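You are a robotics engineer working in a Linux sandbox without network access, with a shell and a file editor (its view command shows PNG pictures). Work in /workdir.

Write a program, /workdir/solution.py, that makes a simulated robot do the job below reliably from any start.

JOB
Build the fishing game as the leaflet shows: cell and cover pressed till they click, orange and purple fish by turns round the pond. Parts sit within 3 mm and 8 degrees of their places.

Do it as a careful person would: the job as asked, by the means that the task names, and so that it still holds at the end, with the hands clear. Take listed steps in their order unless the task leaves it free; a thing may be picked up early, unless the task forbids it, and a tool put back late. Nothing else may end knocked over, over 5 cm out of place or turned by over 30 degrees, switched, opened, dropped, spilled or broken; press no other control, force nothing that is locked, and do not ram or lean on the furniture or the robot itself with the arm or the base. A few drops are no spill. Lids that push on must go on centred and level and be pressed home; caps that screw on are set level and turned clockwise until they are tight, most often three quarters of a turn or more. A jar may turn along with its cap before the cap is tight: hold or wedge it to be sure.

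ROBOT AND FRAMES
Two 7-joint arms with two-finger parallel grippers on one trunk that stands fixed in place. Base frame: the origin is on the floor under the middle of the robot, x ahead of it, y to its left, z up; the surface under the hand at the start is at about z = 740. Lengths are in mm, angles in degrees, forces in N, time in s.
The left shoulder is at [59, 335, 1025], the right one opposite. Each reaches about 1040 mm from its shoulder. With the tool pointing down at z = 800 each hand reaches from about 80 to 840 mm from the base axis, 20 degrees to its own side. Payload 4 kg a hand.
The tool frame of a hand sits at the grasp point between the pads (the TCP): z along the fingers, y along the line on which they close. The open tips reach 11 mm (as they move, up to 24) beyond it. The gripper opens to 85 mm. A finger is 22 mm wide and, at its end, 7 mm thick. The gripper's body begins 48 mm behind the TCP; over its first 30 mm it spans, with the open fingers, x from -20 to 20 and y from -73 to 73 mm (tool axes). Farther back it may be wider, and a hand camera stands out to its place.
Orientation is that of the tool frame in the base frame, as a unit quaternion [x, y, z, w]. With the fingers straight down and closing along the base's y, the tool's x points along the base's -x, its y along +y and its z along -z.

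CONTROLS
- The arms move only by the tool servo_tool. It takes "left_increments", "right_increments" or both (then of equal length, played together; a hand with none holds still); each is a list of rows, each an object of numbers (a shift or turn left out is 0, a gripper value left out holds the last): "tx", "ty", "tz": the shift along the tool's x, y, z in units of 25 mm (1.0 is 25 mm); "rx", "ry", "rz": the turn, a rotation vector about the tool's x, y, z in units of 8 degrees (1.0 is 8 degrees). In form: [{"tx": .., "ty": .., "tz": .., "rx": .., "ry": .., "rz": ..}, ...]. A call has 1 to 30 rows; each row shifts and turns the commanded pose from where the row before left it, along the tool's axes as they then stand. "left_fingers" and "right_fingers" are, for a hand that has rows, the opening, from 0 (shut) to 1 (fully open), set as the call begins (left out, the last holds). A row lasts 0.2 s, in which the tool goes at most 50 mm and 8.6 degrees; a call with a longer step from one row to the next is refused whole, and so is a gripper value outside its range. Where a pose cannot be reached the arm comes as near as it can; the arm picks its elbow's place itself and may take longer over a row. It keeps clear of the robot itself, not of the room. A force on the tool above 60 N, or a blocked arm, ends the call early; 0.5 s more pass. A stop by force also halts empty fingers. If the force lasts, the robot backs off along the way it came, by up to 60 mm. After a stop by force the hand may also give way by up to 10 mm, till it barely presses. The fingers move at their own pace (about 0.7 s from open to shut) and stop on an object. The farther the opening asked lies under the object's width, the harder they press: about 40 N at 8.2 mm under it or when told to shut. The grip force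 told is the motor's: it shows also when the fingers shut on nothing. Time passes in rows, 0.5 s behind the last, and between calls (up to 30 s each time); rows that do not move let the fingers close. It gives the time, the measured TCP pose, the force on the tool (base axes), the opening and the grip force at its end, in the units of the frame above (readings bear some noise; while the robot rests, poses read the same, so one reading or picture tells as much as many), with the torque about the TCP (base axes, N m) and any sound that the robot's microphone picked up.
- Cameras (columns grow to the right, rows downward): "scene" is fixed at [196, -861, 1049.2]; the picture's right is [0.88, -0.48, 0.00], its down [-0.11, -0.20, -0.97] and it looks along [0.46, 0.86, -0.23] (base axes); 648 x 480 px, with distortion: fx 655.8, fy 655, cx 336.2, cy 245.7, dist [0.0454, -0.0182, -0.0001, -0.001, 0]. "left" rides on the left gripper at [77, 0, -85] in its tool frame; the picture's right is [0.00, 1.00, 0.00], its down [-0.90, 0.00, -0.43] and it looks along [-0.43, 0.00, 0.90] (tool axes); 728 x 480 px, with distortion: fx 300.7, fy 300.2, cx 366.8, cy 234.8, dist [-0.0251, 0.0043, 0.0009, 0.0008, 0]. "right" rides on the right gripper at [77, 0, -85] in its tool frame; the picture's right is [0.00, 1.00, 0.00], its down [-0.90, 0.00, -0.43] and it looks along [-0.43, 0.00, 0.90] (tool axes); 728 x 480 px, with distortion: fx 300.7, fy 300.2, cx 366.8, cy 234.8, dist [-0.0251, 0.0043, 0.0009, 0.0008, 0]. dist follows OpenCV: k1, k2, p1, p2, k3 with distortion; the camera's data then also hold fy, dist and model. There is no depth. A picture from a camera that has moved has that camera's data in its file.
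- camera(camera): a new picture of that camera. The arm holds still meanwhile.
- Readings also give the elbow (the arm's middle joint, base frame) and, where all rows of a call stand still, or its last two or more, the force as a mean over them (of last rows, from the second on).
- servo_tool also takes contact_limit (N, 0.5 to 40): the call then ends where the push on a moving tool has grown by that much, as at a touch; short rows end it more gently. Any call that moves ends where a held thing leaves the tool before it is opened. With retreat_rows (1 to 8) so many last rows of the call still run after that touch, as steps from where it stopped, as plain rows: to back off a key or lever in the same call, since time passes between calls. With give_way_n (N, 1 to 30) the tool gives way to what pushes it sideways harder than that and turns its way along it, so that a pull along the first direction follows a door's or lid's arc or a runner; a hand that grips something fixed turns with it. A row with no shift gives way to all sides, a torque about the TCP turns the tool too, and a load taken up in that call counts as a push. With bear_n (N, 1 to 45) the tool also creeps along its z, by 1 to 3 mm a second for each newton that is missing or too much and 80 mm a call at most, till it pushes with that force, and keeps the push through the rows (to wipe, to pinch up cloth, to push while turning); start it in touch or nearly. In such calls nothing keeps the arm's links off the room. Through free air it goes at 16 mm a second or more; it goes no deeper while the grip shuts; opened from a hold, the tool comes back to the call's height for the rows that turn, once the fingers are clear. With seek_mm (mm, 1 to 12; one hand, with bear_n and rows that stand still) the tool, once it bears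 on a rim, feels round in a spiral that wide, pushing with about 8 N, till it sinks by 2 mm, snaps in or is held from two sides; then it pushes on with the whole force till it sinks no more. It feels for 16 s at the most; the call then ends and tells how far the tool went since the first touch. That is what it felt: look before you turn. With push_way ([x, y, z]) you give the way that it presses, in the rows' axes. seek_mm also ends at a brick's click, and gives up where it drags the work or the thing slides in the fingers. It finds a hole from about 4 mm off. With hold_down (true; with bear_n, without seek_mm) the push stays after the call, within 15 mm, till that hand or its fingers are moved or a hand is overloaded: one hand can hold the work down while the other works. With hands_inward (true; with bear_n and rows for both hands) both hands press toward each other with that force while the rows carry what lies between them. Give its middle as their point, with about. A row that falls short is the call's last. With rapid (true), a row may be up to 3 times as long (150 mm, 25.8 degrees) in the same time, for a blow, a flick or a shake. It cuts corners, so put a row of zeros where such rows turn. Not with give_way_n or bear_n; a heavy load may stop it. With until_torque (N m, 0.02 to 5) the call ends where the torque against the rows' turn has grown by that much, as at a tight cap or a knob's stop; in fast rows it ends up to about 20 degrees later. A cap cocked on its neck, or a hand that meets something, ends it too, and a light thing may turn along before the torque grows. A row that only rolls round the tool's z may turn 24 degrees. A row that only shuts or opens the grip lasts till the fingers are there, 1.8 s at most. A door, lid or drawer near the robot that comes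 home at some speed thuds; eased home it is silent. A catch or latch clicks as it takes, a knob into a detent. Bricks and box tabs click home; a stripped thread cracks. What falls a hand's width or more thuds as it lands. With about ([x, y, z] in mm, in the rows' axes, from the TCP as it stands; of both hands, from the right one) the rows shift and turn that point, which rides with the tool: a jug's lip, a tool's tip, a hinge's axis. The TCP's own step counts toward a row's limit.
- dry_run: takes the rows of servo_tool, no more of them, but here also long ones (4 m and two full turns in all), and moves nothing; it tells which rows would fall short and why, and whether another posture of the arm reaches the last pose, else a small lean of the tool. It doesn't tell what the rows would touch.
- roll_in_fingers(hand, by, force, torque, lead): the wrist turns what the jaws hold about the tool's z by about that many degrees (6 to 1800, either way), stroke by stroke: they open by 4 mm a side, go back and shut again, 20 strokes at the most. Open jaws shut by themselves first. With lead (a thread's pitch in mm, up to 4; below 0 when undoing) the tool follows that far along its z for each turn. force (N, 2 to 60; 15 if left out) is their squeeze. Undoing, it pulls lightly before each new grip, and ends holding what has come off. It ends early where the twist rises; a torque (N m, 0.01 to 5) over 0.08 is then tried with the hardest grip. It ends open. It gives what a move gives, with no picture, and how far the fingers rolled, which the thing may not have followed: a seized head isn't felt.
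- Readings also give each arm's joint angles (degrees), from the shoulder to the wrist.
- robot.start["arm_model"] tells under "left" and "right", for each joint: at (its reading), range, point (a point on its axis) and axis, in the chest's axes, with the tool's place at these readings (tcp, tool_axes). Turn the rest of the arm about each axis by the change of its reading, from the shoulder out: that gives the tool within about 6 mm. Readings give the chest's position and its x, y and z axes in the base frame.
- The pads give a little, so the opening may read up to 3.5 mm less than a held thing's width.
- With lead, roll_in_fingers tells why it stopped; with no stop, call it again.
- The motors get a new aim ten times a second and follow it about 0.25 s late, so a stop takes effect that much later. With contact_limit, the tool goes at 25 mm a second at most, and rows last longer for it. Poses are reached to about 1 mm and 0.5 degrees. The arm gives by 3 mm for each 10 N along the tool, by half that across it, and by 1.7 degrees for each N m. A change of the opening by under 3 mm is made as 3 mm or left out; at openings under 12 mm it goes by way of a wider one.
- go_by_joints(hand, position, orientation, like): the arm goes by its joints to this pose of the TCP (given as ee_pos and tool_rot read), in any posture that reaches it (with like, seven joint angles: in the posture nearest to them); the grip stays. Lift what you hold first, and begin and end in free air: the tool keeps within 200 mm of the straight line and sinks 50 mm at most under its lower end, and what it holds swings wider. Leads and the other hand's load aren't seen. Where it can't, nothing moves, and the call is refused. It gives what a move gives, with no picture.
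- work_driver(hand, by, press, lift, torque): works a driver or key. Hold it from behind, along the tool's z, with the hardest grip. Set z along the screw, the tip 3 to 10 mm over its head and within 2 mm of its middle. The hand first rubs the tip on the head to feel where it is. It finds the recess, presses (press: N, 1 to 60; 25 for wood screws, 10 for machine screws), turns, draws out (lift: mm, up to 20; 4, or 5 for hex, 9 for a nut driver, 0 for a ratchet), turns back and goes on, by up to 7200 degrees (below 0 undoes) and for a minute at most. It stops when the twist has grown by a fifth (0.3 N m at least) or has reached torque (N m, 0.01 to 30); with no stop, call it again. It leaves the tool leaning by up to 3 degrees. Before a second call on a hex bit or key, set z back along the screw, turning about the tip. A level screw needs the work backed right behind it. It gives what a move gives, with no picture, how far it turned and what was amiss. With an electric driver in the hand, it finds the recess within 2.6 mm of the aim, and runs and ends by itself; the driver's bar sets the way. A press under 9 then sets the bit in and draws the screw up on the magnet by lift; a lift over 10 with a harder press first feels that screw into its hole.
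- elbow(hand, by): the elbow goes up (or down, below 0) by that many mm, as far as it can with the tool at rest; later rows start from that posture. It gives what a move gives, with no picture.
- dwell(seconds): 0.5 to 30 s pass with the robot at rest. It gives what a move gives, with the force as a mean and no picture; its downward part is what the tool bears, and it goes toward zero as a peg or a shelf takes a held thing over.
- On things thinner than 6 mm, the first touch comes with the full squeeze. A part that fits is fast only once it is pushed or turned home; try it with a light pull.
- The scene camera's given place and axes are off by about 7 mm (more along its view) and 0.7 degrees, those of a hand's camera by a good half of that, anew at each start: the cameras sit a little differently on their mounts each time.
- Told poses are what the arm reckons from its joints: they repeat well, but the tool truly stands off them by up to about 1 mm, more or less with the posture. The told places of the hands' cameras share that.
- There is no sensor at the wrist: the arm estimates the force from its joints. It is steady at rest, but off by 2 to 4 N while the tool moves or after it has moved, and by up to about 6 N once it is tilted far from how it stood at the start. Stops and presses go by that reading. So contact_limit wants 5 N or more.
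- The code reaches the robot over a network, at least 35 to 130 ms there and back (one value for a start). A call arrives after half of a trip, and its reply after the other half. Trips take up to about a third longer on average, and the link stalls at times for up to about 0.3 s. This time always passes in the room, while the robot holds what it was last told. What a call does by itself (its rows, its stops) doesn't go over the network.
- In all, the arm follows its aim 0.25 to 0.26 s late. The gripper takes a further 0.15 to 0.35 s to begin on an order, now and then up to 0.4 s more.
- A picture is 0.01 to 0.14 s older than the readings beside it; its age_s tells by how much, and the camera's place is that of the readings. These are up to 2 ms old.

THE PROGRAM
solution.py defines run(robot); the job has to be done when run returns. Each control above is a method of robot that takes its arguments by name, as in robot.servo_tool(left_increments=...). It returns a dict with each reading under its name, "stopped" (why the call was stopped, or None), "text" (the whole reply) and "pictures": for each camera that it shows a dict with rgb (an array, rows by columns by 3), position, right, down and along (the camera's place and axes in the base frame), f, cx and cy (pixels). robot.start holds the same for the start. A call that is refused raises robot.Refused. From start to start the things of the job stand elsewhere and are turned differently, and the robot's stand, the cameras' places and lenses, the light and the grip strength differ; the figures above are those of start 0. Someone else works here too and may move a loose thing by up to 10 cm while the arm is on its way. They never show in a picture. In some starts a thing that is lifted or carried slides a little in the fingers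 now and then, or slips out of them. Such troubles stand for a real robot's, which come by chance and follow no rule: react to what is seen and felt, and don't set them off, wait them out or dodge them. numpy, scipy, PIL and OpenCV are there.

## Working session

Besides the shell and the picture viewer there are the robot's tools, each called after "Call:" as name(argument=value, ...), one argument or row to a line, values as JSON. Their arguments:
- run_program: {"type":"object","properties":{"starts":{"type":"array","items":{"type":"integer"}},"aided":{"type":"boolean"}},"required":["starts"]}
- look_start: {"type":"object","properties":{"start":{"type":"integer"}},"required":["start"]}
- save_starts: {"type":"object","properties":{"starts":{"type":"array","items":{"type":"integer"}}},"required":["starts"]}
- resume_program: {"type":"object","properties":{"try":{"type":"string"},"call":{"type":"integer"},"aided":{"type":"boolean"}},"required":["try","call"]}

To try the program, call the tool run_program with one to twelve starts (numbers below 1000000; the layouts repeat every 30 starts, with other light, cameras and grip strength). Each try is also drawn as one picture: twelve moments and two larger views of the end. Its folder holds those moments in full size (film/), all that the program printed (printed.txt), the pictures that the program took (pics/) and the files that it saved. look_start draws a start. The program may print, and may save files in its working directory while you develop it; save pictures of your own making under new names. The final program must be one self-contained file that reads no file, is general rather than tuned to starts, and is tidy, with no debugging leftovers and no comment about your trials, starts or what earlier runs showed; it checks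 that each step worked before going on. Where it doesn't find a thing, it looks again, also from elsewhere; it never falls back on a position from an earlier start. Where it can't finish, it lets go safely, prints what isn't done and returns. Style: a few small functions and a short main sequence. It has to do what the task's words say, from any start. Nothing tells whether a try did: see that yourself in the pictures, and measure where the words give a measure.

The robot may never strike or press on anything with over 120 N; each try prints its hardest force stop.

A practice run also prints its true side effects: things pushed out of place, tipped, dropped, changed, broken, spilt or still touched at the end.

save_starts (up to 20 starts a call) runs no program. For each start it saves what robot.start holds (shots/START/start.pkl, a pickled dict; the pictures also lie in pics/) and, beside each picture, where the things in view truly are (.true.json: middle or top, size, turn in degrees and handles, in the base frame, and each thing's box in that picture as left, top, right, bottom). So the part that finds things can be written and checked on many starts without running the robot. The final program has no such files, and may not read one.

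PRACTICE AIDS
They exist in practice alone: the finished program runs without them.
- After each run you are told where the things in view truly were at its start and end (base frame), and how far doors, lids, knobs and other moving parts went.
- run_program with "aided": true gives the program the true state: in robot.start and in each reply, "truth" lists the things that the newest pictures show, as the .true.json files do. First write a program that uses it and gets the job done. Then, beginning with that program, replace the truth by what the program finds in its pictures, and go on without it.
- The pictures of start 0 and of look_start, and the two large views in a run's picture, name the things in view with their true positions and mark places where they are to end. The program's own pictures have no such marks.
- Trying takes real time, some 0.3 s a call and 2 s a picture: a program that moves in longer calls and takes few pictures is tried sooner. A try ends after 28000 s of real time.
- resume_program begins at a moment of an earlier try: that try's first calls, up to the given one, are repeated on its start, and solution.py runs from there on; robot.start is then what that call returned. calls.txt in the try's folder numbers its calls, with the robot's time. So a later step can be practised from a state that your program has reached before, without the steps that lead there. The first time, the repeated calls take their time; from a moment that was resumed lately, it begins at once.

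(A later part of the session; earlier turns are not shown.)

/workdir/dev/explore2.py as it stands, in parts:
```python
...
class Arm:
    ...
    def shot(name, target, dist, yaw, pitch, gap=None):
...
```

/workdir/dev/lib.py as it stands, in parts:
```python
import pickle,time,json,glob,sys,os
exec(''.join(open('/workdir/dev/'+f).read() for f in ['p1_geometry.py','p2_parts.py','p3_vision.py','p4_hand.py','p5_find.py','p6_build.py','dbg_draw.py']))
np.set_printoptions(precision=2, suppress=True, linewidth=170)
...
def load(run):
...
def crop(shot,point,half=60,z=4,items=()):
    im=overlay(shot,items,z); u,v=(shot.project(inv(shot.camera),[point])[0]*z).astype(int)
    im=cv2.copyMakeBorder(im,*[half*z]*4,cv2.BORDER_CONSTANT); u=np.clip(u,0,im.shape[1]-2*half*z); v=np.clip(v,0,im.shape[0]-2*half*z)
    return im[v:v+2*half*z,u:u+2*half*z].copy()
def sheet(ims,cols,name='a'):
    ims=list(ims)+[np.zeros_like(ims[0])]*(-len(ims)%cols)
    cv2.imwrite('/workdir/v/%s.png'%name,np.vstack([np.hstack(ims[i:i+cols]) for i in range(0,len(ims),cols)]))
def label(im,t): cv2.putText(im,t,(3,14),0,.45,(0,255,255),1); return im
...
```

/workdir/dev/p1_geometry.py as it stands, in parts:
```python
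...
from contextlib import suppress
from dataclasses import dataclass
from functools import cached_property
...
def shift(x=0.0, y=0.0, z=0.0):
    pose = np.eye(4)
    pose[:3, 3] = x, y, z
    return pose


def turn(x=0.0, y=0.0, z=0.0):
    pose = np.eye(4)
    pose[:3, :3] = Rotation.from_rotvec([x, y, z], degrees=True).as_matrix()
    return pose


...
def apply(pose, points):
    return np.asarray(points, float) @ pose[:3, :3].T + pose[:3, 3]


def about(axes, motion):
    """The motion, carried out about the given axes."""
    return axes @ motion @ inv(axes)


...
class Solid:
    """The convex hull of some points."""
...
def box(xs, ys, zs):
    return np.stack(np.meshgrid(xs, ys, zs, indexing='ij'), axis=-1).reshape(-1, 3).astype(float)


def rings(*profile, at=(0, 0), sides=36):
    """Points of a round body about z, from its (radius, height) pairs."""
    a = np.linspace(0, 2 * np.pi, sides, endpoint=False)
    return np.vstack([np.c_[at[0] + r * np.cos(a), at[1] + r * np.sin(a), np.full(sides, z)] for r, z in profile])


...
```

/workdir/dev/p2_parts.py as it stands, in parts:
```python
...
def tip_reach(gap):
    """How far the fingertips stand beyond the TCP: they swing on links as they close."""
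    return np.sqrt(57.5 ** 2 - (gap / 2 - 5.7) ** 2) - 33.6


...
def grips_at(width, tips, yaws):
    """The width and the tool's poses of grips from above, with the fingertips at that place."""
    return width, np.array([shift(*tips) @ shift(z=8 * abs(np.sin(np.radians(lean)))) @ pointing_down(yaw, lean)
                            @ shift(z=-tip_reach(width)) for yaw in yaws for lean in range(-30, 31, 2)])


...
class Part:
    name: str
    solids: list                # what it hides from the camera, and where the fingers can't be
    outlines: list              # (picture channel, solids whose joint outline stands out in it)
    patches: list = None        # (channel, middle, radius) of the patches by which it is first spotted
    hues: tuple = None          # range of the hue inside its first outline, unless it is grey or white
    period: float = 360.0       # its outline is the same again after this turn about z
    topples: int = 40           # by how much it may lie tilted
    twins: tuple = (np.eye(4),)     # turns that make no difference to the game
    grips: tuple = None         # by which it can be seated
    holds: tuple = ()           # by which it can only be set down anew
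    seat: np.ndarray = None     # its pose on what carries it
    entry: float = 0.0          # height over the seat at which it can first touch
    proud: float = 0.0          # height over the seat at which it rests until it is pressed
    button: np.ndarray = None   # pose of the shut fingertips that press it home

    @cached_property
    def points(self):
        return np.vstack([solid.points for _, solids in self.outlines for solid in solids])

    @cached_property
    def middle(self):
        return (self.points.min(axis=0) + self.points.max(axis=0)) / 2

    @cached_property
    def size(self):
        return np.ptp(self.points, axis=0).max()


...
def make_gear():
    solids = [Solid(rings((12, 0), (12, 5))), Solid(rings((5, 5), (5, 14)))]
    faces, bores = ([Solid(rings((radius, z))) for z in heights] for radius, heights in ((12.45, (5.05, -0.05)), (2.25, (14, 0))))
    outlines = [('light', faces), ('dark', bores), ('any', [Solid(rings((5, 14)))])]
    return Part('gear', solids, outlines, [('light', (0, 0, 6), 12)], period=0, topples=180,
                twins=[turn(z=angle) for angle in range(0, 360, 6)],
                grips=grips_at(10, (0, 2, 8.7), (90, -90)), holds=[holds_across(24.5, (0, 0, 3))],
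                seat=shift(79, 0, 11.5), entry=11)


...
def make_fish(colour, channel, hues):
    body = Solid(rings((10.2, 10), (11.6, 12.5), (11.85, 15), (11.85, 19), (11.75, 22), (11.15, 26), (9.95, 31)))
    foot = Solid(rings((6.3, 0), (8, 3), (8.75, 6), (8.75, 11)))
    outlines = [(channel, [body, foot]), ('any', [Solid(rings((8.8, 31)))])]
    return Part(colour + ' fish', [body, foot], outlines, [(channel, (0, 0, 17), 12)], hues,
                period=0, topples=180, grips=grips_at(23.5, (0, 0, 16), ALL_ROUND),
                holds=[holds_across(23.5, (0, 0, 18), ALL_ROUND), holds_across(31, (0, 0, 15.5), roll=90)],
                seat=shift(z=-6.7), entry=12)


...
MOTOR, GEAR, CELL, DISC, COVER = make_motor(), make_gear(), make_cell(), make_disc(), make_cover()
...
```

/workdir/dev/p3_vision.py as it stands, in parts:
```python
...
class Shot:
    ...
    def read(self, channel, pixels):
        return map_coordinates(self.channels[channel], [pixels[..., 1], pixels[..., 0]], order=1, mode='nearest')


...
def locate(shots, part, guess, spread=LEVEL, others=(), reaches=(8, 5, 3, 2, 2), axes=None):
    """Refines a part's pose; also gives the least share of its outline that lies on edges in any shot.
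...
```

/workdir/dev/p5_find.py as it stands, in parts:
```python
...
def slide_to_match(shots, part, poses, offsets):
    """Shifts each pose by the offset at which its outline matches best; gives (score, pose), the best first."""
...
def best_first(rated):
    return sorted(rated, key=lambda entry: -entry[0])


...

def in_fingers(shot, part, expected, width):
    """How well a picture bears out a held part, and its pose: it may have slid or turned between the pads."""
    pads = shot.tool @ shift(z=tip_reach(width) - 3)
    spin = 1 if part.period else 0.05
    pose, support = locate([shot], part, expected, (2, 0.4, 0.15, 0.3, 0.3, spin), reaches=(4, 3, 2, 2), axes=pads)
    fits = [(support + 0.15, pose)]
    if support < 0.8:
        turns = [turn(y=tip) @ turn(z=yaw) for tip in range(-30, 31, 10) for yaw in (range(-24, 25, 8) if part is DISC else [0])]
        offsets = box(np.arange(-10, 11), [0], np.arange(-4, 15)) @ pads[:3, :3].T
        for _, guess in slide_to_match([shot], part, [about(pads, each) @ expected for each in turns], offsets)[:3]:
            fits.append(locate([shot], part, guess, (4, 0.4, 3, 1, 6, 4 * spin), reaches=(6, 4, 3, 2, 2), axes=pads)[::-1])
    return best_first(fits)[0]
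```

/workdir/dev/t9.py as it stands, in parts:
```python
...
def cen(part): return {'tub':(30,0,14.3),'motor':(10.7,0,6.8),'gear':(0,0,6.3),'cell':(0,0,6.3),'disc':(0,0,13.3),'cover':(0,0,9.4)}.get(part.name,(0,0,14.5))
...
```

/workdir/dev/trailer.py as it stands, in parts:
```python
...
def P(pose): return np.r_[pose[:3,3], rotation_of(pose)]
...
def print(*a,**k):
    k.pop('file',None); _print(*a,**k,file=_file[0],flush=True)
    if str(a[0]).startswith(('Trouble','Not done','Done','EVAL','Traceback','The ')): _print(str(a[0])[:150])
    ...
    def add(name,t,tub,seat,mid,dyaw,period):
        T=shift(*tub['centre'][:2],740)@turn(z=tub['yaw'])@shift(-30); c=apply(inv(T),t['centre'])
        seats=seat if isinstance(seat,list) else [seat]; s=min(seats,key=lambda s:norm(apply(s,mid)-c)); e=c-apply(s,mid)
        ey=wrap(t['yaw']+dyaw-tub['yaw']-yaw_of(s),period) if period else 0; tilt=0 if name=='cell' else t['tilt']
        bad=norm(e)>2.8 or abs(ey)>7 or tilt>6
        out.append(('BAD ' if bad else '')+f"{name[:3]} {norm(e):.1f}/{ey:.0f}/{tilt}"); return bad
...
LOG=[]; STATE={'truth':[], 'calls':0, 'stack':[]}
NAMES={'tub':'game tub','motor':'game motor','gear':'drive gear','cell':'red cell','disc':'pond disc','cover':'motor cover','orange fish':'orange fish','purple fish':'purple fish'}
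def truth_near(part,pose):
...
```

```bash
cd /workdir/dev; cat t9.py; echo ------; cat t10.py; echo ------; cat t15.py; echo -----; cat t16.py; ls ../runs; cat dbg_draw.py
```

```text
exec(open('lib.py').read())
# offline: measure on logged two-view pairs
def cen(part): return {'tub':(30,0,14.3),'motor':(10.7,0,6.8),'gear':(0,0,6.3),'cell':(0,0,6.3),'disc':(0,0,13.3),'cover':(0,0,9.4)}.get(part.name,(0,0,14.5))
def err(part,pose,truth):
    c=[t for t in truth if t['name']==NAMES[part.name]]; mid=apply(pose,cen(part))
    t=min(c,key=lambda t:norm(np.array(t['centre'])-mid)); return f"{np.array(t['centre'])-mid} yaw {wrap(t['yaw']+{'cell':90,'orange fish':-90,'purple fish':-90}.get(part.name,0)-yaw_of(pose)):.0f} tilt {t['tilt']}/{tilt_of(pose):.0f}"
L=load('011_start8')
for i in (97,99,104,106,136):
    s=[L[i-1][1],L[i][1]]; cam=s[0].camera; g=shift(*apply(cam,(0,0,176)))@shift(z=-15)
    t=time.time(); q,p=measure(s,PURPLE,g,740.7,[]); print(i,f'{q:.2f}',err(PURPLE,p,L[i][2]),f'{time.time()-t:.1f}s')
AREA=((300,800),(-620,250))
for i in (95,100,101,102):
    print(i,L[i][0],[(round(q,2),TP(p)) for q,p in scan(L[i][1],PURPLE,AREA,740.7,[])])
L=load('011_start13')
for i in range(38,46):
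    print(i,L[i][0],[(round(q,2),TP(p)) for q,p in scan(L[i][1],DISC,AREA,740.7,[])])
s=[L[38][1],L[39][1]]
t=time.time(); q,p=measure(s,DISC,shift(580,-30,740),740.7,[]); print(i,f'{q:.2f}',err(DISC,p,L[38][2]),f'{time.time()-t:.1f}s')
for i in (1,38,39,40,41): print(bare_spot(L[i][1],740.7)[:3,3])
------
exec(open('t9.py').read().split("L=load")[0])
PARTS={p.name:p for p in (MOTOR,GEAR,CELL,DISC,COVER,ORANGE,PURPLE)}
rng=np.random.default_rng(0)
import collections; R=collections.defaultdict(list)
for run in ['011_start%d'%k for k in (4,5,6,7,8,9,10,11,13)]+['010_start%d'%k for k in (1,2,3)]:
    L=load(run)
    for i,e in enumerate(L.raw):
        if e[0].endswith('aim') and e[6]:
            tag,s,truth,ld,tub=L[i]; part=PARTS[ld[0]]; w=part.grips[0]
            q,p=in_fingers(s,part,s.tool@ld[1],w)
            pads=s.tool@shift(z=tip_reach(w)-3)
            d=P(inv(pads)@p@inv(s.tool@ld[1])@pads)
            if q<0.7 or abs(d[2])>1 or norm(d[3:])>2: print(run,i,part.name,f'{q:.2f}',d,err(part,p,truth))
            x=np.array([rng.uniform(-5,5),0,rng.uniform(-9,2),0,rng.uniform(-18,18),rng.uniform(-18,18) if part is DISC else 0])*rng.choice([0.3,1])
            q2,p2=in_fingers(s,part,about(pads,twist(x))@p,w)
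            e=np.r_[apply(p2,part.middle)-apply(p,part.middle),tilt_of(inv(p)@p2)]
            R[part.name].append(np.r_[q,q2,norm(e[:2]),abs(e[2]),e[3]])
for k,v in R.items(): v=np.array(v); print(k,len(v),'min',v.min(0)[:2],'med',np.median(v,0),'max',v.max(0)[2:])
------
exec(open('t9.py').read().split("L=load")[0])
PARTS={p.name:p for p in (MOTOR,GEAR,CELL,DISC,COVER,ORANGE,PURPLE)}
import re,collections
rng=np.random.default_rng(0); R=collections.defaultdict(list)
_rum=rummage
def rummage(*a): global RUM; RUM=1; return _rum(*a)
only=sys.argv[1].split(',')
for run in sys.argv[2:]:
    L=load(run); txt=open(glob.glob('/workdir/runs/%s*/log.txt'%run)[0]).read()
    for m in re.finditer(r'(?:measure|find|inspect) #(\d+) (motor|gear|cell|disc|cover|orange fish|purple fish)',txt):
        i,part=int(m[1]),PARTS[m[2]]
        if only!=['all'] and part.name[:3] not in only: continue
        S=[L[i-1][1],L[i][1]]; truth=L[i][2]; tub=L[i][4]
        aimed=apply(S[1].camera,(0,0,170+.2*part.size))
        c=[t for t in truth if t['name']==NAMES[part.name]]
        if not c: continue
        t=min(c,key=lambda t:norm(np.array(t['centre'])-aimed))
        if norm(np.array(t['centre'])-aimed)>70: continue
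        yaw=t['yaw']+{'cell':90,'orange fish':-90,'purple fish':-90}.get(part.name,0)+rng.uniform(-5,5)
        g=shift(*aimed)@turn(z=yaw)@inv(shift(*part.middle)); g=g if "find" not in m[0] else shift(t["centre"][0]+3,t["centre"][1]-2,0)@shift(z=tub[2,3]+part.middle[2])@turn(z=yaw)@inv(shift(*part.middle)); RUM=0; t0=time.time()
        q,p=measure(S,part,g,tub[2,3],[]); e=np.array(t['centre'])-apply(p,cen(part)); dt=abs(tilt_of(p)-t['tilt'])*(part is not CELL)
        R[part.name].append([q,norm(e),dt,RUM,time.time()-t0])
        if q<0.6 or norm(e)>2 or dt>5: print(run,i,part.name,f'{q:.2f}',err(part,p,truth),RUM)
for k,v in R.items(): v=np.array(v); print(k,len(v),'q pct',np.percentile(v[:,0],[0,10,50]),'err',np.percentile(v[:,1],[50,90]),'rum',v[:,3].mean().round(2),'tmax',v[:,4].max().round(1))
-----
exec(open('t9.py').read().split("L=load")[0])
PARTS={p.name:p for p in (MOTOR,GEAR,CELL,DISC,COVER,ORANGE,PURPLE)}
import collections,re; R=collections.defaultdict(list)
def resid(tag,s,part,p):
    view=inv(s.camera)@p
    for k,(ch,solids) in enumerate(part.outlines):
        pts,n=visible_outline(s,part,solids,view,s.blockers([])); uv=s.project(view,pts)
        if not len(pts): continue
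        e,ok=nearest_edges(s,ch,uv,n,4); d=((e-uv)*n).sum(1)*apply(view,pts)[:,2]/s.focal[0]
        for z,nn,dd in zip(pts[ok,2],n[ok,1],d[ok]):
            if part in FISH and k==0: continue
            R[tag,part.name[:3],k,round(z),'near' if nn<-.5 else 'far' if nn>.5 else 'side'].append(dd)
for run in ['011_start%d'%k for k in (4,5,6,7,8,9,10,11,13)]:
    L=load(run)
    for i,e in enumerate(L.raw):
        if e[0].endswith('aim') and e[6] and e[6][0][:3] in('gea','ora','pur'):
            tag,s,truth,ld,tub=L[i]; part=PARTS[ld[0]]; pads=s.tool@shift(z=tip_reach(part.grips[0])-3)
            p,q=locate([s],part,s.tool@ld[1],(2, 0.4, 0.15, 0.3, 0.3, .05), reaches=(4, 3, 2, 2), axes=pads); resid('hand',s,part,p)
    txt=open(glob.glob('/workdir/runs/%s*/log.txt'%run)[0]).read()
    for m in re.finditer(r'find #(\d+) (gear|orange fish|purple fish).*\n    found \[(.*?)\]',txt):
        i,part=int(m[1]),PARTS[m[2]]; x=np.array(m[3].split(),float); S=[L[i-1][1],L[i][1]]
        p,q=locate(S,part,shift(*x[:3]),UPRIGHT,reaches=(3,2,2))
        for s in S: resid('table',s,part,p)
for k in sorted(R): print(k,len(R[k]),np.percentile(R[k],[10,25,50,75,90]))
003_start0
004_start24
005_start24
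006_start24
007_start0
008_start0
009_start0
010_start1
010_start2
010_start3
011_start10
011_start11
011_start12
011_start13
011_start4
011_start5
011_start6
011_start7
011_start8
011_start9
012_start12
013_start14
def overlay(shot, items, z=2):
    """items: (part, pose, others)"""
    im = cv2.resize(shot.rgb[:, :, ::-1], None, fx=z, fy=z, interpolation=cv2.INTER_CUBIC)
    tc = inv(shot.camera)
    for part, pose, others in items:
        view = tc @ pose
        bl = [(shot.fingers, inv(shot.mount))] + [(o.solids, tc @ p) for o, p in others]
        for ch, solids in part.outlines:
            pts, n = visible_outline(shot, part, solids, view, bl)
            if not len(pts): continue
            uv = shot.project(view, pts); e, ok = nearest_edges(shot, ch, uv, n, 2)
            ok = ok & (np.abs(((e - uv) * n).sum(1)) < 1.2)
            for p, k in zip(uv, ok):
                cv2.circle(im, tuple(np.round(((p + .5) * z - .5) * 16).astype(int).tolist()), 12, (255, 255, 0) if k else (255, 0, 255), -1, cv2.LINE_AA, 4)
    return im
```

```bash
cd /workdir/dev; cat > t17.py <<'E'
exec(open('t9.py').read().split("L=load")[0])
PARTS={p.name:p for p in (MOTOR,GEAR,CELL,DISC,COVER,ORANGE,PURPLE)}
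ims=[]
for run in ['011_start%d'%k for k in (4,5,6,7,8,9)]:
    L=load(run); seen=set()
    for i,e in enumerate(L.raw):
        if e[0].endswith('aim') and e[6] and e[6][0][:3] in('gea','ora') and e[6][0] not in seen:
            seen.add(e[6][0])
            tag,s,truth,ld,tub=L[i]; part=PARTS[ld[0]]; pads=s.tool@shift(z=tip_reach(part.grips[0])-3)
            p,q=locate([s],part,s.tool@ld[1],(2, 0.4, 0.15, 0.3, 0.3, .05), reaches=(4, 3, 2, 2), axes=pads)
            ims.append(label(crop(s,apply(p,part.middle),half=55,z=3,items=[(part,p,[])]),f'{run} {i} {q:.2f}'))
sheet(ims,4)
E
python t17.py
```

```text
(no output)
```

View /workdir/v/a.png

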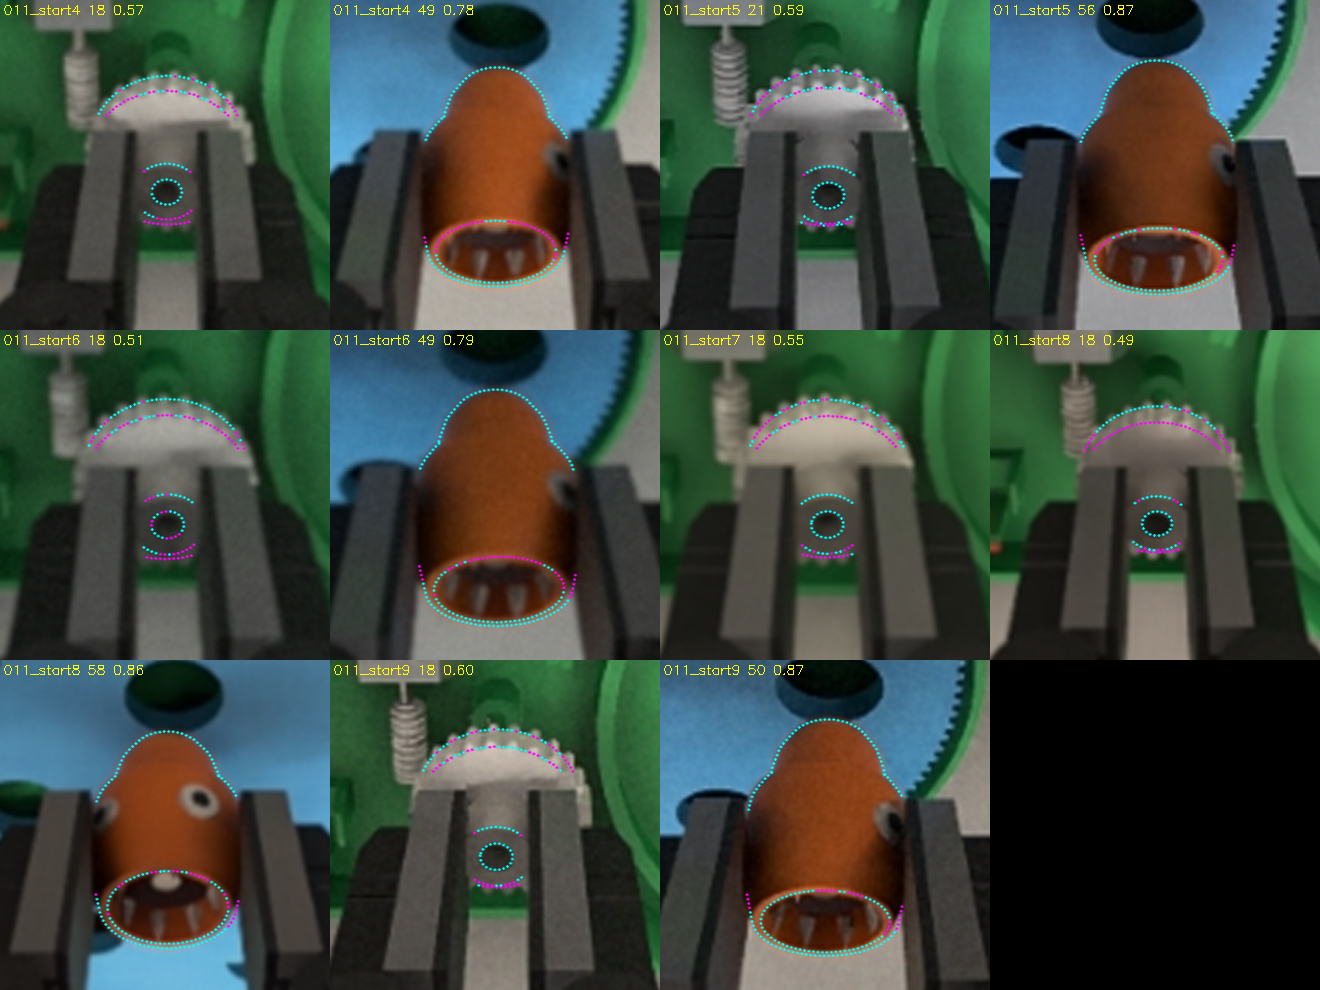

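```bash
cd /workdir/dev; grep -n -A9 "def make_gear\|def make_fish" old1/p2_parts.py; grep -n -A22 "def in_fingers\|def track_load" old1/*.py | head -70
```

```text
49:def make_gear():
50-    solids = [Solid(rings((12, 0), (12, 5))), Solid(rings((5, 5), (5, 14)))]
51-    outlines = [('light', [Solid(rings((12.45, 5.05)))]), ('dark', [Solid(rings((2.25, 14)))]), ('any', [Solid(rings((5, 14)))])]
52-    return Part('gear', solids, outlines, [('light', (0, 0, 6), 12)], period=0, width=10, grips=grips_at(0, 2, 8.7, (90, -90)),
53-                seat=shift(79, 0, 11.5), entry=11)
54-
55-
56-def make_cell():
57-    red, bare = Solid(rod(7.05, -25, 12.85, 7)), Solid(rod(7.05, 12.85, 24, 7))
58-    return Part('cell', [red, bare], [('red', [red]), ('any', [bare])], [('red', (-6, 0, 7), 13)], (-15, 12),
--
77:def make_fish(colour, channel, hues):
78-    body = Solid(rings((10.3, 10), (11.5, 12.5), (11.85, 15), (11.85, 19), (11.75, 22), (11.3, 26), (9.7, 31)))
79-    foot = Solid(rings((5.8, 0), (7.4, 3), (8.6, 11)))
80-    return Part(colour + ' fish', [body, foot], [(channel, [body, foot])], [(channel, (0, 0, 20), 12)], hues,
81-                period=0, width=23.5, grips=grips_at(0, 0, 16, ALL_ROUND), seat=shift(z=-6.7), entry=12)
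82-
83-
84-TUB, MOTOR, GEAR, CELL, DISC, COVER = make_tub(), make_motor(), make_gear(), make_cell(), make_disc(), make_cover()
85-FISH = ORANGE, PURPLE = make_fish('orange', 'red', (13, 34)), make_fish('purple', 'purple', (250, 325))
86-
old1/p6_build.py:134:def track_load(bench, shot):
old1/p6_build.py-135-    """Updates the held part's pose in the hand."""
old1/p6_build.py-136-    (part, held), hand = bench.load, bench.hand
old1/p6_build.py-137-    pads = hand.pose @ shift(z=tip_reach(part.width) - 3)
old1/p6_build.py-138-    spread = (2, 0.4, 0.15, 0.3, 0.3, 1 if part.period else 0.05)
old1/p6_build.py-139-    pose, support = locate([shot], part, hand.pose @ held, spread, reaches=(4, 3, 2, 2), axes=pads)
old1/p6_build.py-140-    if support < 0.4 or abs(hand.gap - part.width) > 3:
old1/p6_build.py-141-        raise Trouble(f'the {part.name} has slipped')
old1/p6_build.py-142-    bench.load = part, inv(hand.pose) @ pose
old1/p6_build.py-143-
old1/p6_build.py-144-
old1/p6_build.py-145-def aim(bench, seat):
old1/p6_build.py-146-    """Brings the held part over its seat on the tub, and sights both; gives the tool's pose that seats it."""
old1/p6_build.py-147-    part = bench.load[0]
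old1/p6_build.py-148-    for _ in range(6):
old1/p6_build.py-149-        before = bench.tub @ seat @ inv(bench.load[1])
old1/p6_build.py-150-        bench.go(shift(z=part.entry + 14) @ before)
old1/p6_build.py-151-        shot = bench.hand.shoot()
old1/p6_build.py-152-        track_load(bench, shot)
old1/p6_build.py-153-        if not track_tub(bench, [shot]):
old1/p6_build.py-154-            find_tub(bench)
old1/p6_build.py-155-        elif apart(before, goal := bench.tub @ seat @ inv(bench.load[1])) < 3:
old1/p6_build.py-156-            return goal
```

```bash
cd /workdir/dev; python - <<'E'
import re
s=open('p1_geometry.py').read()
s=s.replace("from dataclasses import dataclass","from dataclasses import dataclass, replace")
open('p1_geometry.py','w').write(s)
s=open('p2_parts.py').read()
s=s.replace("""    hues: tuple = None          # range""","""    hues: tuple = None          # range""")
s=s.replace("""    period: float = 360.0 ""","""    in_hand: list = None        # its outlines between the fingers, if they are others
    period: float = 360.0 """)
s=s.replace("""    return Part('gear', solids, outlines, [('light', (0, 0, 6), 12)], period=0, topples=180,
""","""    in_hand = [('light', [Solid(rings((12.7, 0), (12.7, 5)))]), *outlines[1:]]
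    return Part('gear', solids, outlines, [('light', (0, 0, 6), 12)], in_hand=in_hand, period=0, topples=180,
""")
s=s.replace("""                period=0, topples=180, grips=grips_at(23.5""","""                in_hand=outlines[:1], period=0, topples=180, grips=grips_at(23.5""")
open('p2_parts.py','w').write(s)
s=open('p5_find.py').read()
a=s.index('def in_fingers')
s=s[:a]+'''def in_fingers(shot, part, expected, width):
    """How well a picture bears out a held part, and its pose: it may have slid or turned between the pads."""
    model = replace(part, outlines=part.in_hand or part.outlines)
    pads = shot.tool @ shift(z=tip_reach(width) - 3)
    spin = 1 if part.period else 0.05
    pose, support = locate([shot], model, expected, (2, 0.4, 0.15, 0.3, 0.3, spin), reaches=(4, 3, 2, 2), axes=pads)
    fits = [(support + 0.1, pose)]
    if support < 0.8:
        yaws = range(-24, 25, 8) if part is DISC else [0]
        guesses = [about(pads, turn(y=tip) @ turn(z=yaw)) @ expected for tip in range(-30, 31, 10) for yaw in yaws]
        offsets = box(np.arange(-10, 11), [0], np.arange(-4, 15)) @ pads[:3, :3].T
        for _, guess in slide_to_match([shot], model, guesses, offsets)[:3]:
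            pose, support = locate([shot], model, guess, (4, 0.4, 3, 1, 6, 4 * spin), reaches=(6, 4, 3, 2, 2), axes=pads)
            fits.append((support - 0.012 * norm(apply(pose, part.middle) - apply(expected, part.middle)), pose))
    return best_first(fits)[0]
'''
open('p5_find.py','w').write(s)
E
time python t10.py
```

```text
011_start4 18 gear 0.82 [ 1.42  0.18 -3.21 -0.65 -0.78 -0.05] [ 1.25 -0.24 -2.12] yaw -0 tilt 3/1
011_start7 34 disc 0.88 [-0.6   0.14  7.93 -0.95 -2.51 -0.33] [-0.17  0.64 -0.55] yaw 0 tilt 3/3
011_start8 18 gear 0.80 [ 2.58  0.1  -4.41 -0.61 -0.82  0.  ] [ 2.04  1.69 -3.71] yaw -2 tilt 2/1
011_start9 18 gear 0.86 [ 1.31 -0.03 -2.57 -0.56 -0.63 -0.05] [ 1.63  0.49 -1.08] yaw -21 tilt 3/1
011_start10 18 gear 0.84 [ 1.5  -0.06 -2.97  0.42  0.12  0.03] [ 1.69 -0.02 -2.11] yaw 16 tilt 3/1
011_start13 22 gear 0.87 [ 1.78  0.   -3.69  0.28 -0.75 -0.  ] [ 1.53 -1.32 -2.68] yaw -38 tilt 2/1
010_start3 18 gear 0.84 [ 1.55  0.03 -3.45  0.19 -0.41  0.02] [ 1.27  0.57 -2.23] yaw -22 tilt 3/0
motor 12 min [0.92 0.83] med [1.02 0.9  1.08 1.49 1.14] max [1.81 2.37 4.79]
gear 12 min [0.8  0.78] med [0.85 0.86 0.85 1.1  0.62] max [2.43 4.11 4.1 ]
cell 12 min [0.96 0.79] med [1.02 0.87 0.2  0.32 0.56] max [1.56 2.42 4.47]
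disc 11 min [0.88 0.86] med [1.05 0.91 0.02 0.06 0.04] max [0.11 0.22 0.18]
cover 16 min [1.06 0.88] med [1.1  0.96 0.09 0.13 0.21] max [1.1  1.85 1.89]
orange fish 30 min [0.87 0.67] med [1.02 0.91 0.48 0.41 1.63] max [2.66 1.63 4.83]
purple fish 28 min [0.9  0.77] med [1.04 0.93 0.28 0.36 1.05] max [4.39 6.2  3.95]
real	0m25.369s
user	0m23.745s
sys	0m0.737s
```

```bash
cd /workdir/dev; cat > t18.py <<'E'
exec(open('t9.py').read().split("L=load")[0])
F=[]
for run in ['011_start%d'%k for k in (4,5,6,7,8,9,10,11,13)]+['010_start%d'%k for k in (1,2,3)]+['013_start14']:
    L=load(run)
    for i,e in enumerate(L.raw):
        if e[0].endswith('aim') and e[6] and e[6][0]=='gear': F.append(L[i])
for hub in (0,1):
  for r in (12.7,13.0,13.3,13.6):
    for rb in (2.25,):
        part=replace(GEAR,outlines=[('light',[Solid(rings((r,0),(r,5)))]),('dark',[Solid(rings((rb,14)))])]+hub*[('any',[Solid(rings((5,14)))])])
        out=[]
        for tag,s,truth,ld,tub in F:
            pads=s.tool@shift(z=tip_reach(10)-3); g=s.tool@ld[1]
            p,q=locate([s],part,g,(2, 0.4, 0.15, 0.3, 0.3, .05), reaches=(4, 3, 2, 2), axes=pads)
            p2,q2=locate([s],part,g,(4, 0.4, 3, 1, 6, .2), reaches=(6,4, 3, 2, 2), axes=pads)
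            t=[t for t in truth if t['name']=='drive gear'][0]
            out.append([q,q2,*P(inv(pads)@p@inv(g)@pads)[[0]],*P(inv(pads)@p2@inv(g)@pads)[[0,2,4]],*(np.array(t['centre'])-apply(p,cen(GEAR)))])
        out=np.array(out); print(hub,r,rb,'med',np.median(out,0),'sd',out.std(0),'min',out.min(0)[:2])
E
python t18.py
```

```text
0 12.7 2.25 med [ 0.75  0.93 -0.45  1.25 -2.66 -0.59  0.41 -0.48  0.55] sd [0.16 0.07 1.24 2.8  2.93 3.31 2.39 1.99 3.88] min [0.23 0.76]
0 13.0 2.25 med [ 0.89  0.93 -0.59 -0.07 -0.95 -0.34  0.2  -0.51  0.54] sd [0.3  0.07 0.8  2.46 2.03 2.44 2.65 2.25 3.82] min [0.24 0.78]
0 13.3 2.25 med [ 0.92  0.93 -0.73 -1.2   0.7  -0.37  0.02 -0.42  0.59] sd [0.32 0.08 0.68 2.25 1.46 2.1  2.76 2.32 3.83] min [0.21 0.73]
0 13.6 2.25 med [ 0.75  0.94 -0.87 -2.57  2.22 -0.04 -0.09 -0.42  0.62] sd [0.28 0.1  0.7  2.07 1.4  2.4  2.84 2.23 3.86] min [0.16 0.72]
1 12.7 2.25 med [ 0.71  0.86 -0.5   1.22 -2.79 -0.68  0.25 -0.6   0.53] sd [0.18 0.18 0.55 3.41 3.48 3.89 2.81 2.37 3.76] min [0.32 0.4 ]
1 13.0 2.25 med [ 0.82  0.85 -0.59  0.05 -1.08 -0.51  0.17 -0.52  0.55] sd [0.26 0.22 0.5  2.89 2.76 4.34 2.88 2.37 3.77] min [0.29 0.22]
1 13.3 2.25 med [ 0.84  0.86 -0.6  -1.21  0.78 -0.34  0.04 -0.44  0.6 ] sd [0.31 0.23 0.49 2.55 2.46 4.89 3.21 2.54 3.74] min [0.12 0.22]
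1 13.6 2.25 med [ 0.72  0.86 -0.62 -2.49  2.29 -0.07 -0.02 -0.46  0.63] sd [0.29 0.19 0.46 2.45 2.27 5.26 3.48 2.59 3.73] min [0.08 0.41]
```

```bash
cd /workdir/dev; sed -e 's/for hub in (0,1)/for hub in (0,)/; s/for r in (12.7,13.0,13.3,13.6)/for r in (13.1,)/; s/out=np.array(out);/out=np.array(out); print(out);/' t18.py > t18b.py; python t18b.py
```

```text
[[  0.94   1.    -0.62  -0.22  -0.58  -0.74  -0.7    0.02   1.06]
 [  0.99   0.91  -0.48  -0.27  -0.37  -0.08  -0.51   0.17   1.46]
 [  0.95   0.96  -0.52   0.05  -1.    -0.2    0.25  -0.45   0.55]
 [  0.94   0.94  -0.58   0.09  -1.04  -0.82   0.16   0.19   0.41]
 [  0.87   0.9   -0.41   0.08  -0.63  -1.08  -0.59   0.41   0.65]
 [  0.95   0.96  -0.45  -0.1   -0.51  -0.2   -0.07   0.44   1.46]
 [  0.92   0.92  -0.53  -0.26  -0.38   0.2   -0.33  -0.34   0.84]
 [  1.     1.    -0.65  -0.21  -0.64  -0.79   0.44  -0.49   0.72]
 [  1.     0.99  -0.81  -0.49  -0.48  -0.67  -0.99  -1.01   0.95]
 [  0.93   0.96  -0.68  -0.7    0.03  -0.1   -0.72  -0.39   0.95]
 [  0.99   0.96  -0.6   -0.75   0.23  -0.16  -0.28  -0.57  -0.39]
 [  0.93   0.92  -0.81  -0.5   -0.47  -0.32  -0.93  -0.19   1.19]
 [  0.89   0.86  -0.1    0.31  -0.68   0.13   0.08   0.59   0.51]
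 [  0.99   0.97   0.08   0.52  -0.75   0.43  -0.07   0.28   1.09]
 [  0.26   0.93  -0.04  -7.44   5.87 -10.01   7.05  -6.06  -7.59]
 [  0.84   0.82  -2.48  -3.98   3.91   1.91   3.64  -3.22  -8.  ]
 [  0.26   0.87  -1.52  -4.42   0.56  -0.94   5.91  -5.2   -7.07]
 [  0.27   0.86  -1.52  -4.33   0.48  -0.57   4.94  -4.88  -6.84]
 [  0.31   0.83  -2.08  -4.54   0.4   -1.74   4.99  -4.8   -6.69]
 [  0.23   0.8   -2.23  -4.79   1.72  -0.17   5.4   -4.02  -7.16]
 [  0.31   0.81  -2.25  -4.62   1.77   0.85   4.54  -4.71  -6.65]
 [  0.23   0.78  -2.35  -5.16   3.13   1.79   4.9   -4.33  -7.1 ]
 [  0.96   0.99  -0.31   0.26  -0.86  -0.17   0.26   0.44   1.19]]
0 13.1 2.25 med [ 0.93  0.92 -0.62 -0.49 -0.38 -0.2   0.16 -0.45  0.55] sd [0.31 0.07 0.79 2.36 1.72 2.17 2.67 2.27 3.83] min [0.23 0.78]
```

```bash
cd /workdir; awk '/== gear/,/== cell/' runs/013_start14/log.txt | cut -c1-220
```

```text
== gear t=161.2 call 54
    scan #21 [(0.76, 443, -318), (0.27, 576, 9), (0.25, 645, -162), (0.22, 820, -244), (0.15, 611, 13)]
    measure #23 gear q=0.76 [ 443.78 -318.11  740.24  -12.76] truth-est [0.22 0.11 0.46] yaw -58 tilt 0/0 
    plan cost 1 goal [ 587.34 -165.09  752.64  -94.52] tilt 0 width 10 leans 0 0
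    pick #24 gear 0.65 moved [-0.    0.17  0.02  0.    0.    0.  ] truth-est [0.06 0.07 0.44] yaw 8 tilt 0/0
    picked: tool yaw 11 lean 0 gap 10.1
    INJECTED DROP at [ 569.1 -186.3  815.9] call 70
Trouble: injected drop
    empty_hand done, call 71
    measure #26 gear q=0.77 [ 541.97 -203.24  757.05    1.71] truth-est [-3.64  0.07  9.07] yaw -76 tilt 0/144 RUMMAGED
    find/track_tub #26 tub 0.99 moved [-0.13 -0.06 -0.08 -0.01  0.01 -0.02] truth-est [ 0.85  0.12 -0.47] yaw -0 tilt 0/0
    spot [ 402.   -430.    741.18]
    plan cost 507 goal [ 399.46 -439.18  753.63   74.52] tilt 90 width 24 leans 29 45
    pick #28 gear 0.71 moved [-0.45 -0.69 -0.1  -0.48  0.45 -0.92] truth-est [-3.5   0.82  9.07] yaw -40 tilt 0/144
    let go at [120.35 -41.53  16.71 -74.63 142.71  48.78] F [0.8, -0.5, 4.0]
Trouble: the fingers did not close on the gear
    empty_hand done, call 86
    measure #30 gear q=0.72 [ 542.37 -200.75  757.64  -37.52] truth-est [-2.84 -0.31  8.61] yaw -50 tilt 0/146 
    find/track_tub #30 tub 0.05 moved [ 0.68  0.01 -0.04 -0.    0.    1.81] truth-est [ 27.94 -22.14  -0.43] yaw -24 tilt 0/0
    scan #31 [(0.73, 632, -112)]
    measure #33 tub q=0.83 [ 632.89 -112.87  740.98 -117.24] truth-est [ 0.84  0.55 -0.28] yaw 0 tilt 0/0 
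Trouble: the tub has moved
    empty_hand done, call 97
    measure #35 gear q=0.60 [ 542.82 -199.99  756.89  -55.71] truth-est [-3.09  0.25  9.34] yaw -32 tilt 0/146 RUMMAGED
    find/track_tub #35 tub 0.99 moved [ 0.31 -0.08  0.56 -0.02  0.07 -0.08] truth-est [ 1.09  0.78 -0.81] yaw 0 tilt 0/0
    spot [404.   -66.   741.18]
    plan cost 511 goal [398.14 -58.49 753.63 127.94] tilt 90 width 24 leans 28 50
    pick #37 gear 0.63 moved [-0.52 -0.32 -0.09  0.98 -1.   -2.09] truth-est [-3.21 -0.5   9.34] yaw 151 tilt 0/146
    let go at [ 116.61  -39.45   16.1  -131.71  -65.72  -13.7 ] F [-2.8, -2.1, 8.5]
Trouble: the fingers did not close on the gear
    empty_hand done, call 112
    measure #39 gear q=0.72 [ 545.52 -199.57  755.25   39.89] truth-est [-4.21 -2.5   9.42] yaw -126 tilt 0/126 RUMMAGED
    find/track_tub #39 tub 0.94 moved [-2.88  3.52 -0.11 -0.01  0.05 -1.14] truth-est [ 0.17  0.57 -0.67] yaw 0 tilt 0/0
    spot [400.   -48.   741.18]
    plan cost 436 goal [406.13 -55.29 753.63 130.09] tilt 90 width 24 leans 24 20
    pick #41 gear 0.73 moved [-0.3  -0.29  0.54 -1.71 -0.63 -1.31] truth-est [-4.79 -2.8   9.42] yaw -124 tilt 0/126
    picked: tool yaw 39 lean 24 gap 25.2
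    in_fingers #42 0.48 moved [ 0.41 -0.09 -1.09  0.   -0.   -0.  ] truth-est [ 6.59 -6.15  5.01] yaw -114 tilt 32/90
    let go at [  59.59 -229.38    6.26   84.78   58.22  -84.26] F [-2.6, -2.3, 5.9]
    set_down done, call 131
    measure #44 gear q=0.80 [405.02 -55.11 739.94 -11.56] truth-est [-0.02  0.11  0.76] yaw 22 tilt 0/0 RUMMAGED
    plan cost 2 goal [ 599.48 -181.64  752.78 -118.46] tilt 0 width 10 leans 0 0
    pick #45 gear 0.65 moved [ 0.04  0.27  0.02  0.   -0.   -0.  ] truth-est [-0.23 -0.07  0.74] yaw 52 tilt 0/0
    picked: tool yaw 48 lean 0 gap 10.1
    in_fingers #46 0.89 moved [0.07 0.17 0.01 0.07 0.02 0.  ] truth-est [0.03 0.62 0.52] yaw 51 tilt 0/0
    insert/aim/track_tub #46 tub 0.51 moved [ 6.93  5.54 -0.04  0.01 -0.   -2.79] truth-est [-4.13  4.58 -0.62] yaw -12 tilt 0/0
    scan #47 [(0.99, 638, -120)]
    measure #49 tub q=0.95 [ 638.69 -121.11  740.93 -133.33] truth-est [ 0.9   0.93 -0.21] yaw 0 tilt 0/0 
    in_fingers #50 0.70 moved [-0.07 -9.35 10.01 -9.45 -0.18 -0.05] truth-est [ 5.85 -5.44 -8.8 ] yaw 51 tilt 0/9
    insert/aim/track_tub #50 tub 1.00 moved [ 0.01 -0.15  0.46  0.01  0.01 -0.06] truth-est [ 1.04  0.82 -0.67] yaw 0 tilt 0/0
    in_fingers #51 0.85 moved [ 0.04  0.01  0.02  0.02 -0.01 -0.  ] truth-est [ 7.14 -6.01 -7.59] yaw 51 tilt 9/0
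    insert/aim/track_tub #51 tub 1.00 moved [-0.16 -0.08 -0.07  0.02 -0.    0.03] truth-est [ 0.98  0.65 -0.6 ] yaw 0 tilt 0/0
    in_fingers #52 0.69 moved [-0.06 -1.48 -0.28 -0.   -0.02 -0.  ] truth-est [ 6.53 -5.88 -7.34] yaw 59 tilt 11/0
    insert/aim/track_tub #52 tub 1.00 moved [ 0.2   0.19 -0.19  0.02  0.   -0.04] truth-est [-0.    0.91 -0.4 ] yaw 0 tilt 0/0
    in_fingers #53 0.68 moved [-0.03  0.03 -0.02 -0.02 -0.01 -0.  ] truth-est [ 7.35 -5.79 -6.81] yaw 60 tilt 12/0
    insert/aim/track_tub #53 tub 1.00 moved [-0.06 -0.27 -0.01  0.02  0.    0.04] truth-est [ 1.14  0.7  -0.39] yaw 0 tilt 0/0
    in_fingers #54 0.65 moved [ 0.01 -0.   -0.02 -0.02 -0.01 -0.  ] truth-est [ 6.35 -5.56 -6.59] yaw 60 tilt 11/0
    insert/aim/track_tub #54 tub 1.00 moved [-0.04  0.2   0.2   0.01  0.01  0.01] truth-est [ 0.96  0.81 -0.59] yaw 0 tilt 0/0
    in_fingers #55 0.69 moved [ 0.01  0.01 -0.   -0.04 -0.01 -0.  ] truth-est [ 6.56 -6.1  -6.37] yaw 61 tilt 12/0
    insert/aim/track_tub #55 tub 1.00 moved [-0.19 -0.11 -0.05  0.01  0.    0.02] truth-est [ 0.91  0.6  -0.54] yaw 0 tilt 0/0
    in_fingers #56 0.69 moved [-0.12 -0.03 -0.03 -0.01 -0.02 -0.  ] truth-est [ 6.76 -5.83 -6.8 ] yaw 62 tilt 12/0
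    insert/aim/track_tub #56 tub 1.00 moved [-0.03 -0.   -0.05  0.01  0.   -0.  ] truth-est [ 0.89  0.58 -0.49] yaw 0 tilt 0/0
    in_fingers #57 0.68 moved [ 0.11 -0.02 -0.01 -0.03  0.02  0.  ] truth-est [ 6.33 -6.06 -6.28] yaw 63 tilt 12/0
    insert/aim/track_tub #57 tub 1.00 moved [-0.11  0.04  0.02  0.   -0.01  0.03] truth-est [ 0.77  0.54 -0.52] yaw 0 tilt 0/0
    in_fingers #58 0.69 moved [-0.11 -0.   -0.02 -0.02 -0.01 -0.  ] truth-est [ 6.44 -6.08 -6.74] yaw 64 tilt 12/0
    insert/aim/track_tub #58 tub 1.00 moved [-0.15 -0.12  0.    0.01  0.    0.01] truth-est [ 0.75  0.35 -0.52] yaw 0 tilt 0/0
Trouble: the gear does not go into its seat
    in_fingers #59 0.70 moved [ 0.15  0.24  0.06 -0.08  0.01  0.  ] truth-est [ 6.19 -5.54 -6.23] yaw 64 tilt 14/0
    let go at [ 110.33 -223.07    8.77    0.65    0.12   -0.21] F [-0.8, -2.5, 3.0]
    set_down done, call 198
    empty_hand done, call 198
    measure #61 gear q=0.81 [406.12 -53.2  740.38   9.66] truth-est [-0.12  0.2   0.32] yaw -77 tilt 0/0 RUMMAGED
    plan cost 2 goal [ 584.66 -178.02  752.67 -133.29] tilt 0 width 10 leans 0 0
    pick #62 gear 0.65 moved [-0.09  0.2   0.01  0.   -0.   -0.  ] truth-est [-0.17 -0.01  0.3 ] yaw -29 tilt 0/0
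    picked: tool yaw 51 lean 0 gap 9.7
    in_fingers #63 0.70 moved [0.14 0.35 0.02 0.07 0.01 0.  ] truth-est [0.32 0.55 1.18] yaw -26 tilt 2/0
    insert/aim/track_tub #63 tub 1.00 moved [ 0.06  0.3   0.07  0.   -0.   -0.05] truth-est [ 0.59  0.58 -0.59] yaw 0 tilt 0/0
    let go at [79.52 -0.22 10.68 -0.28 -0.27 -0.02] F [-0.3, -0.3, 2.6]
    measure #65 gear q=0.70 [ 584.22 -177.72  752.33 -129.58] truth-est [-0.22 -0.28  0.37] yaw -29 tilt 0/0 RUMMAGED
    find/track_tub #65 tub 1.00 moved [-0.12 -0.34 -0.17 -0.02  0.05 -0.09] truth-est [ 0.79  0.24 -0.39] yaw -1 tilt 0/0
== cell t=448.4 call 220
```

```bash
cd /workdir/dev; sed -i "s/in_hand = \[('light', \[Solid(rings((12.7, 0), (12.7, 5)))\]), \*outlines\[1:\]\]/in_hand = [('light', [Solid(rings((13.1, 0), (13.1, 5)))]), ('dark', bores)]/" p2_parts.py; grep -n "in_hand" p2_parts.py; python t10.py
```

```text
48:    in_hand: list = None        # its outlines between the fingers, if they are others
102:    in_hand = [('light', [Solid(rings((13.1, 0), (13.1, 5)))]), ('dark', bores)]
103:    return Part('gear', solids, outlines, [('light', (0, 0, 6), 12)], in_hand=in_hand, period=0, topples=180,
137:                in_hand=outlines[:1], period=0, topples=180, grips=grips_at(23.5, (0, 0, 16), ALL_ROUND),
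011_start7 34 disc 0.88 [-0.6   0.14  7.93 -0.95 -2.51 -0.33] [-0.17  0.64 -0.55] yaw 0 tilt 3/3
motor 12 min [0.92 0.83] med [1.02 0.9  1.08 1.49 1.14] max [1.81 2.37 4.79]
gear 12 min [0.97 0.89] med [1.04 0.92 0.29 0.48 0.92] max [1.14 1.85 4.12]
cell 12 min [0.96 0.79] med [1.02 0.87 0.2  0.32 0.56] max [1.56 2.42 4.47]
disc 11 min [0.88 0.86] med [1.05 0.91 0.02 0.06 0.04] max [0.11 0.22 0.18]
cover 16 min [1.06 0.88] med [1.1  0.96 0.09 0.13 0.21] max [1.1  1.85 1.89]
orange fish 30 min [0.87 0.67] med [1.02 0.91 0.48 0.41 1.63] max [2.66 1.63 4.83]
purple fish 28 min [0.9  0.77] med [1.04 0.93 0.28 0.36 1.05] max [4.39 6.2  3.95]
```

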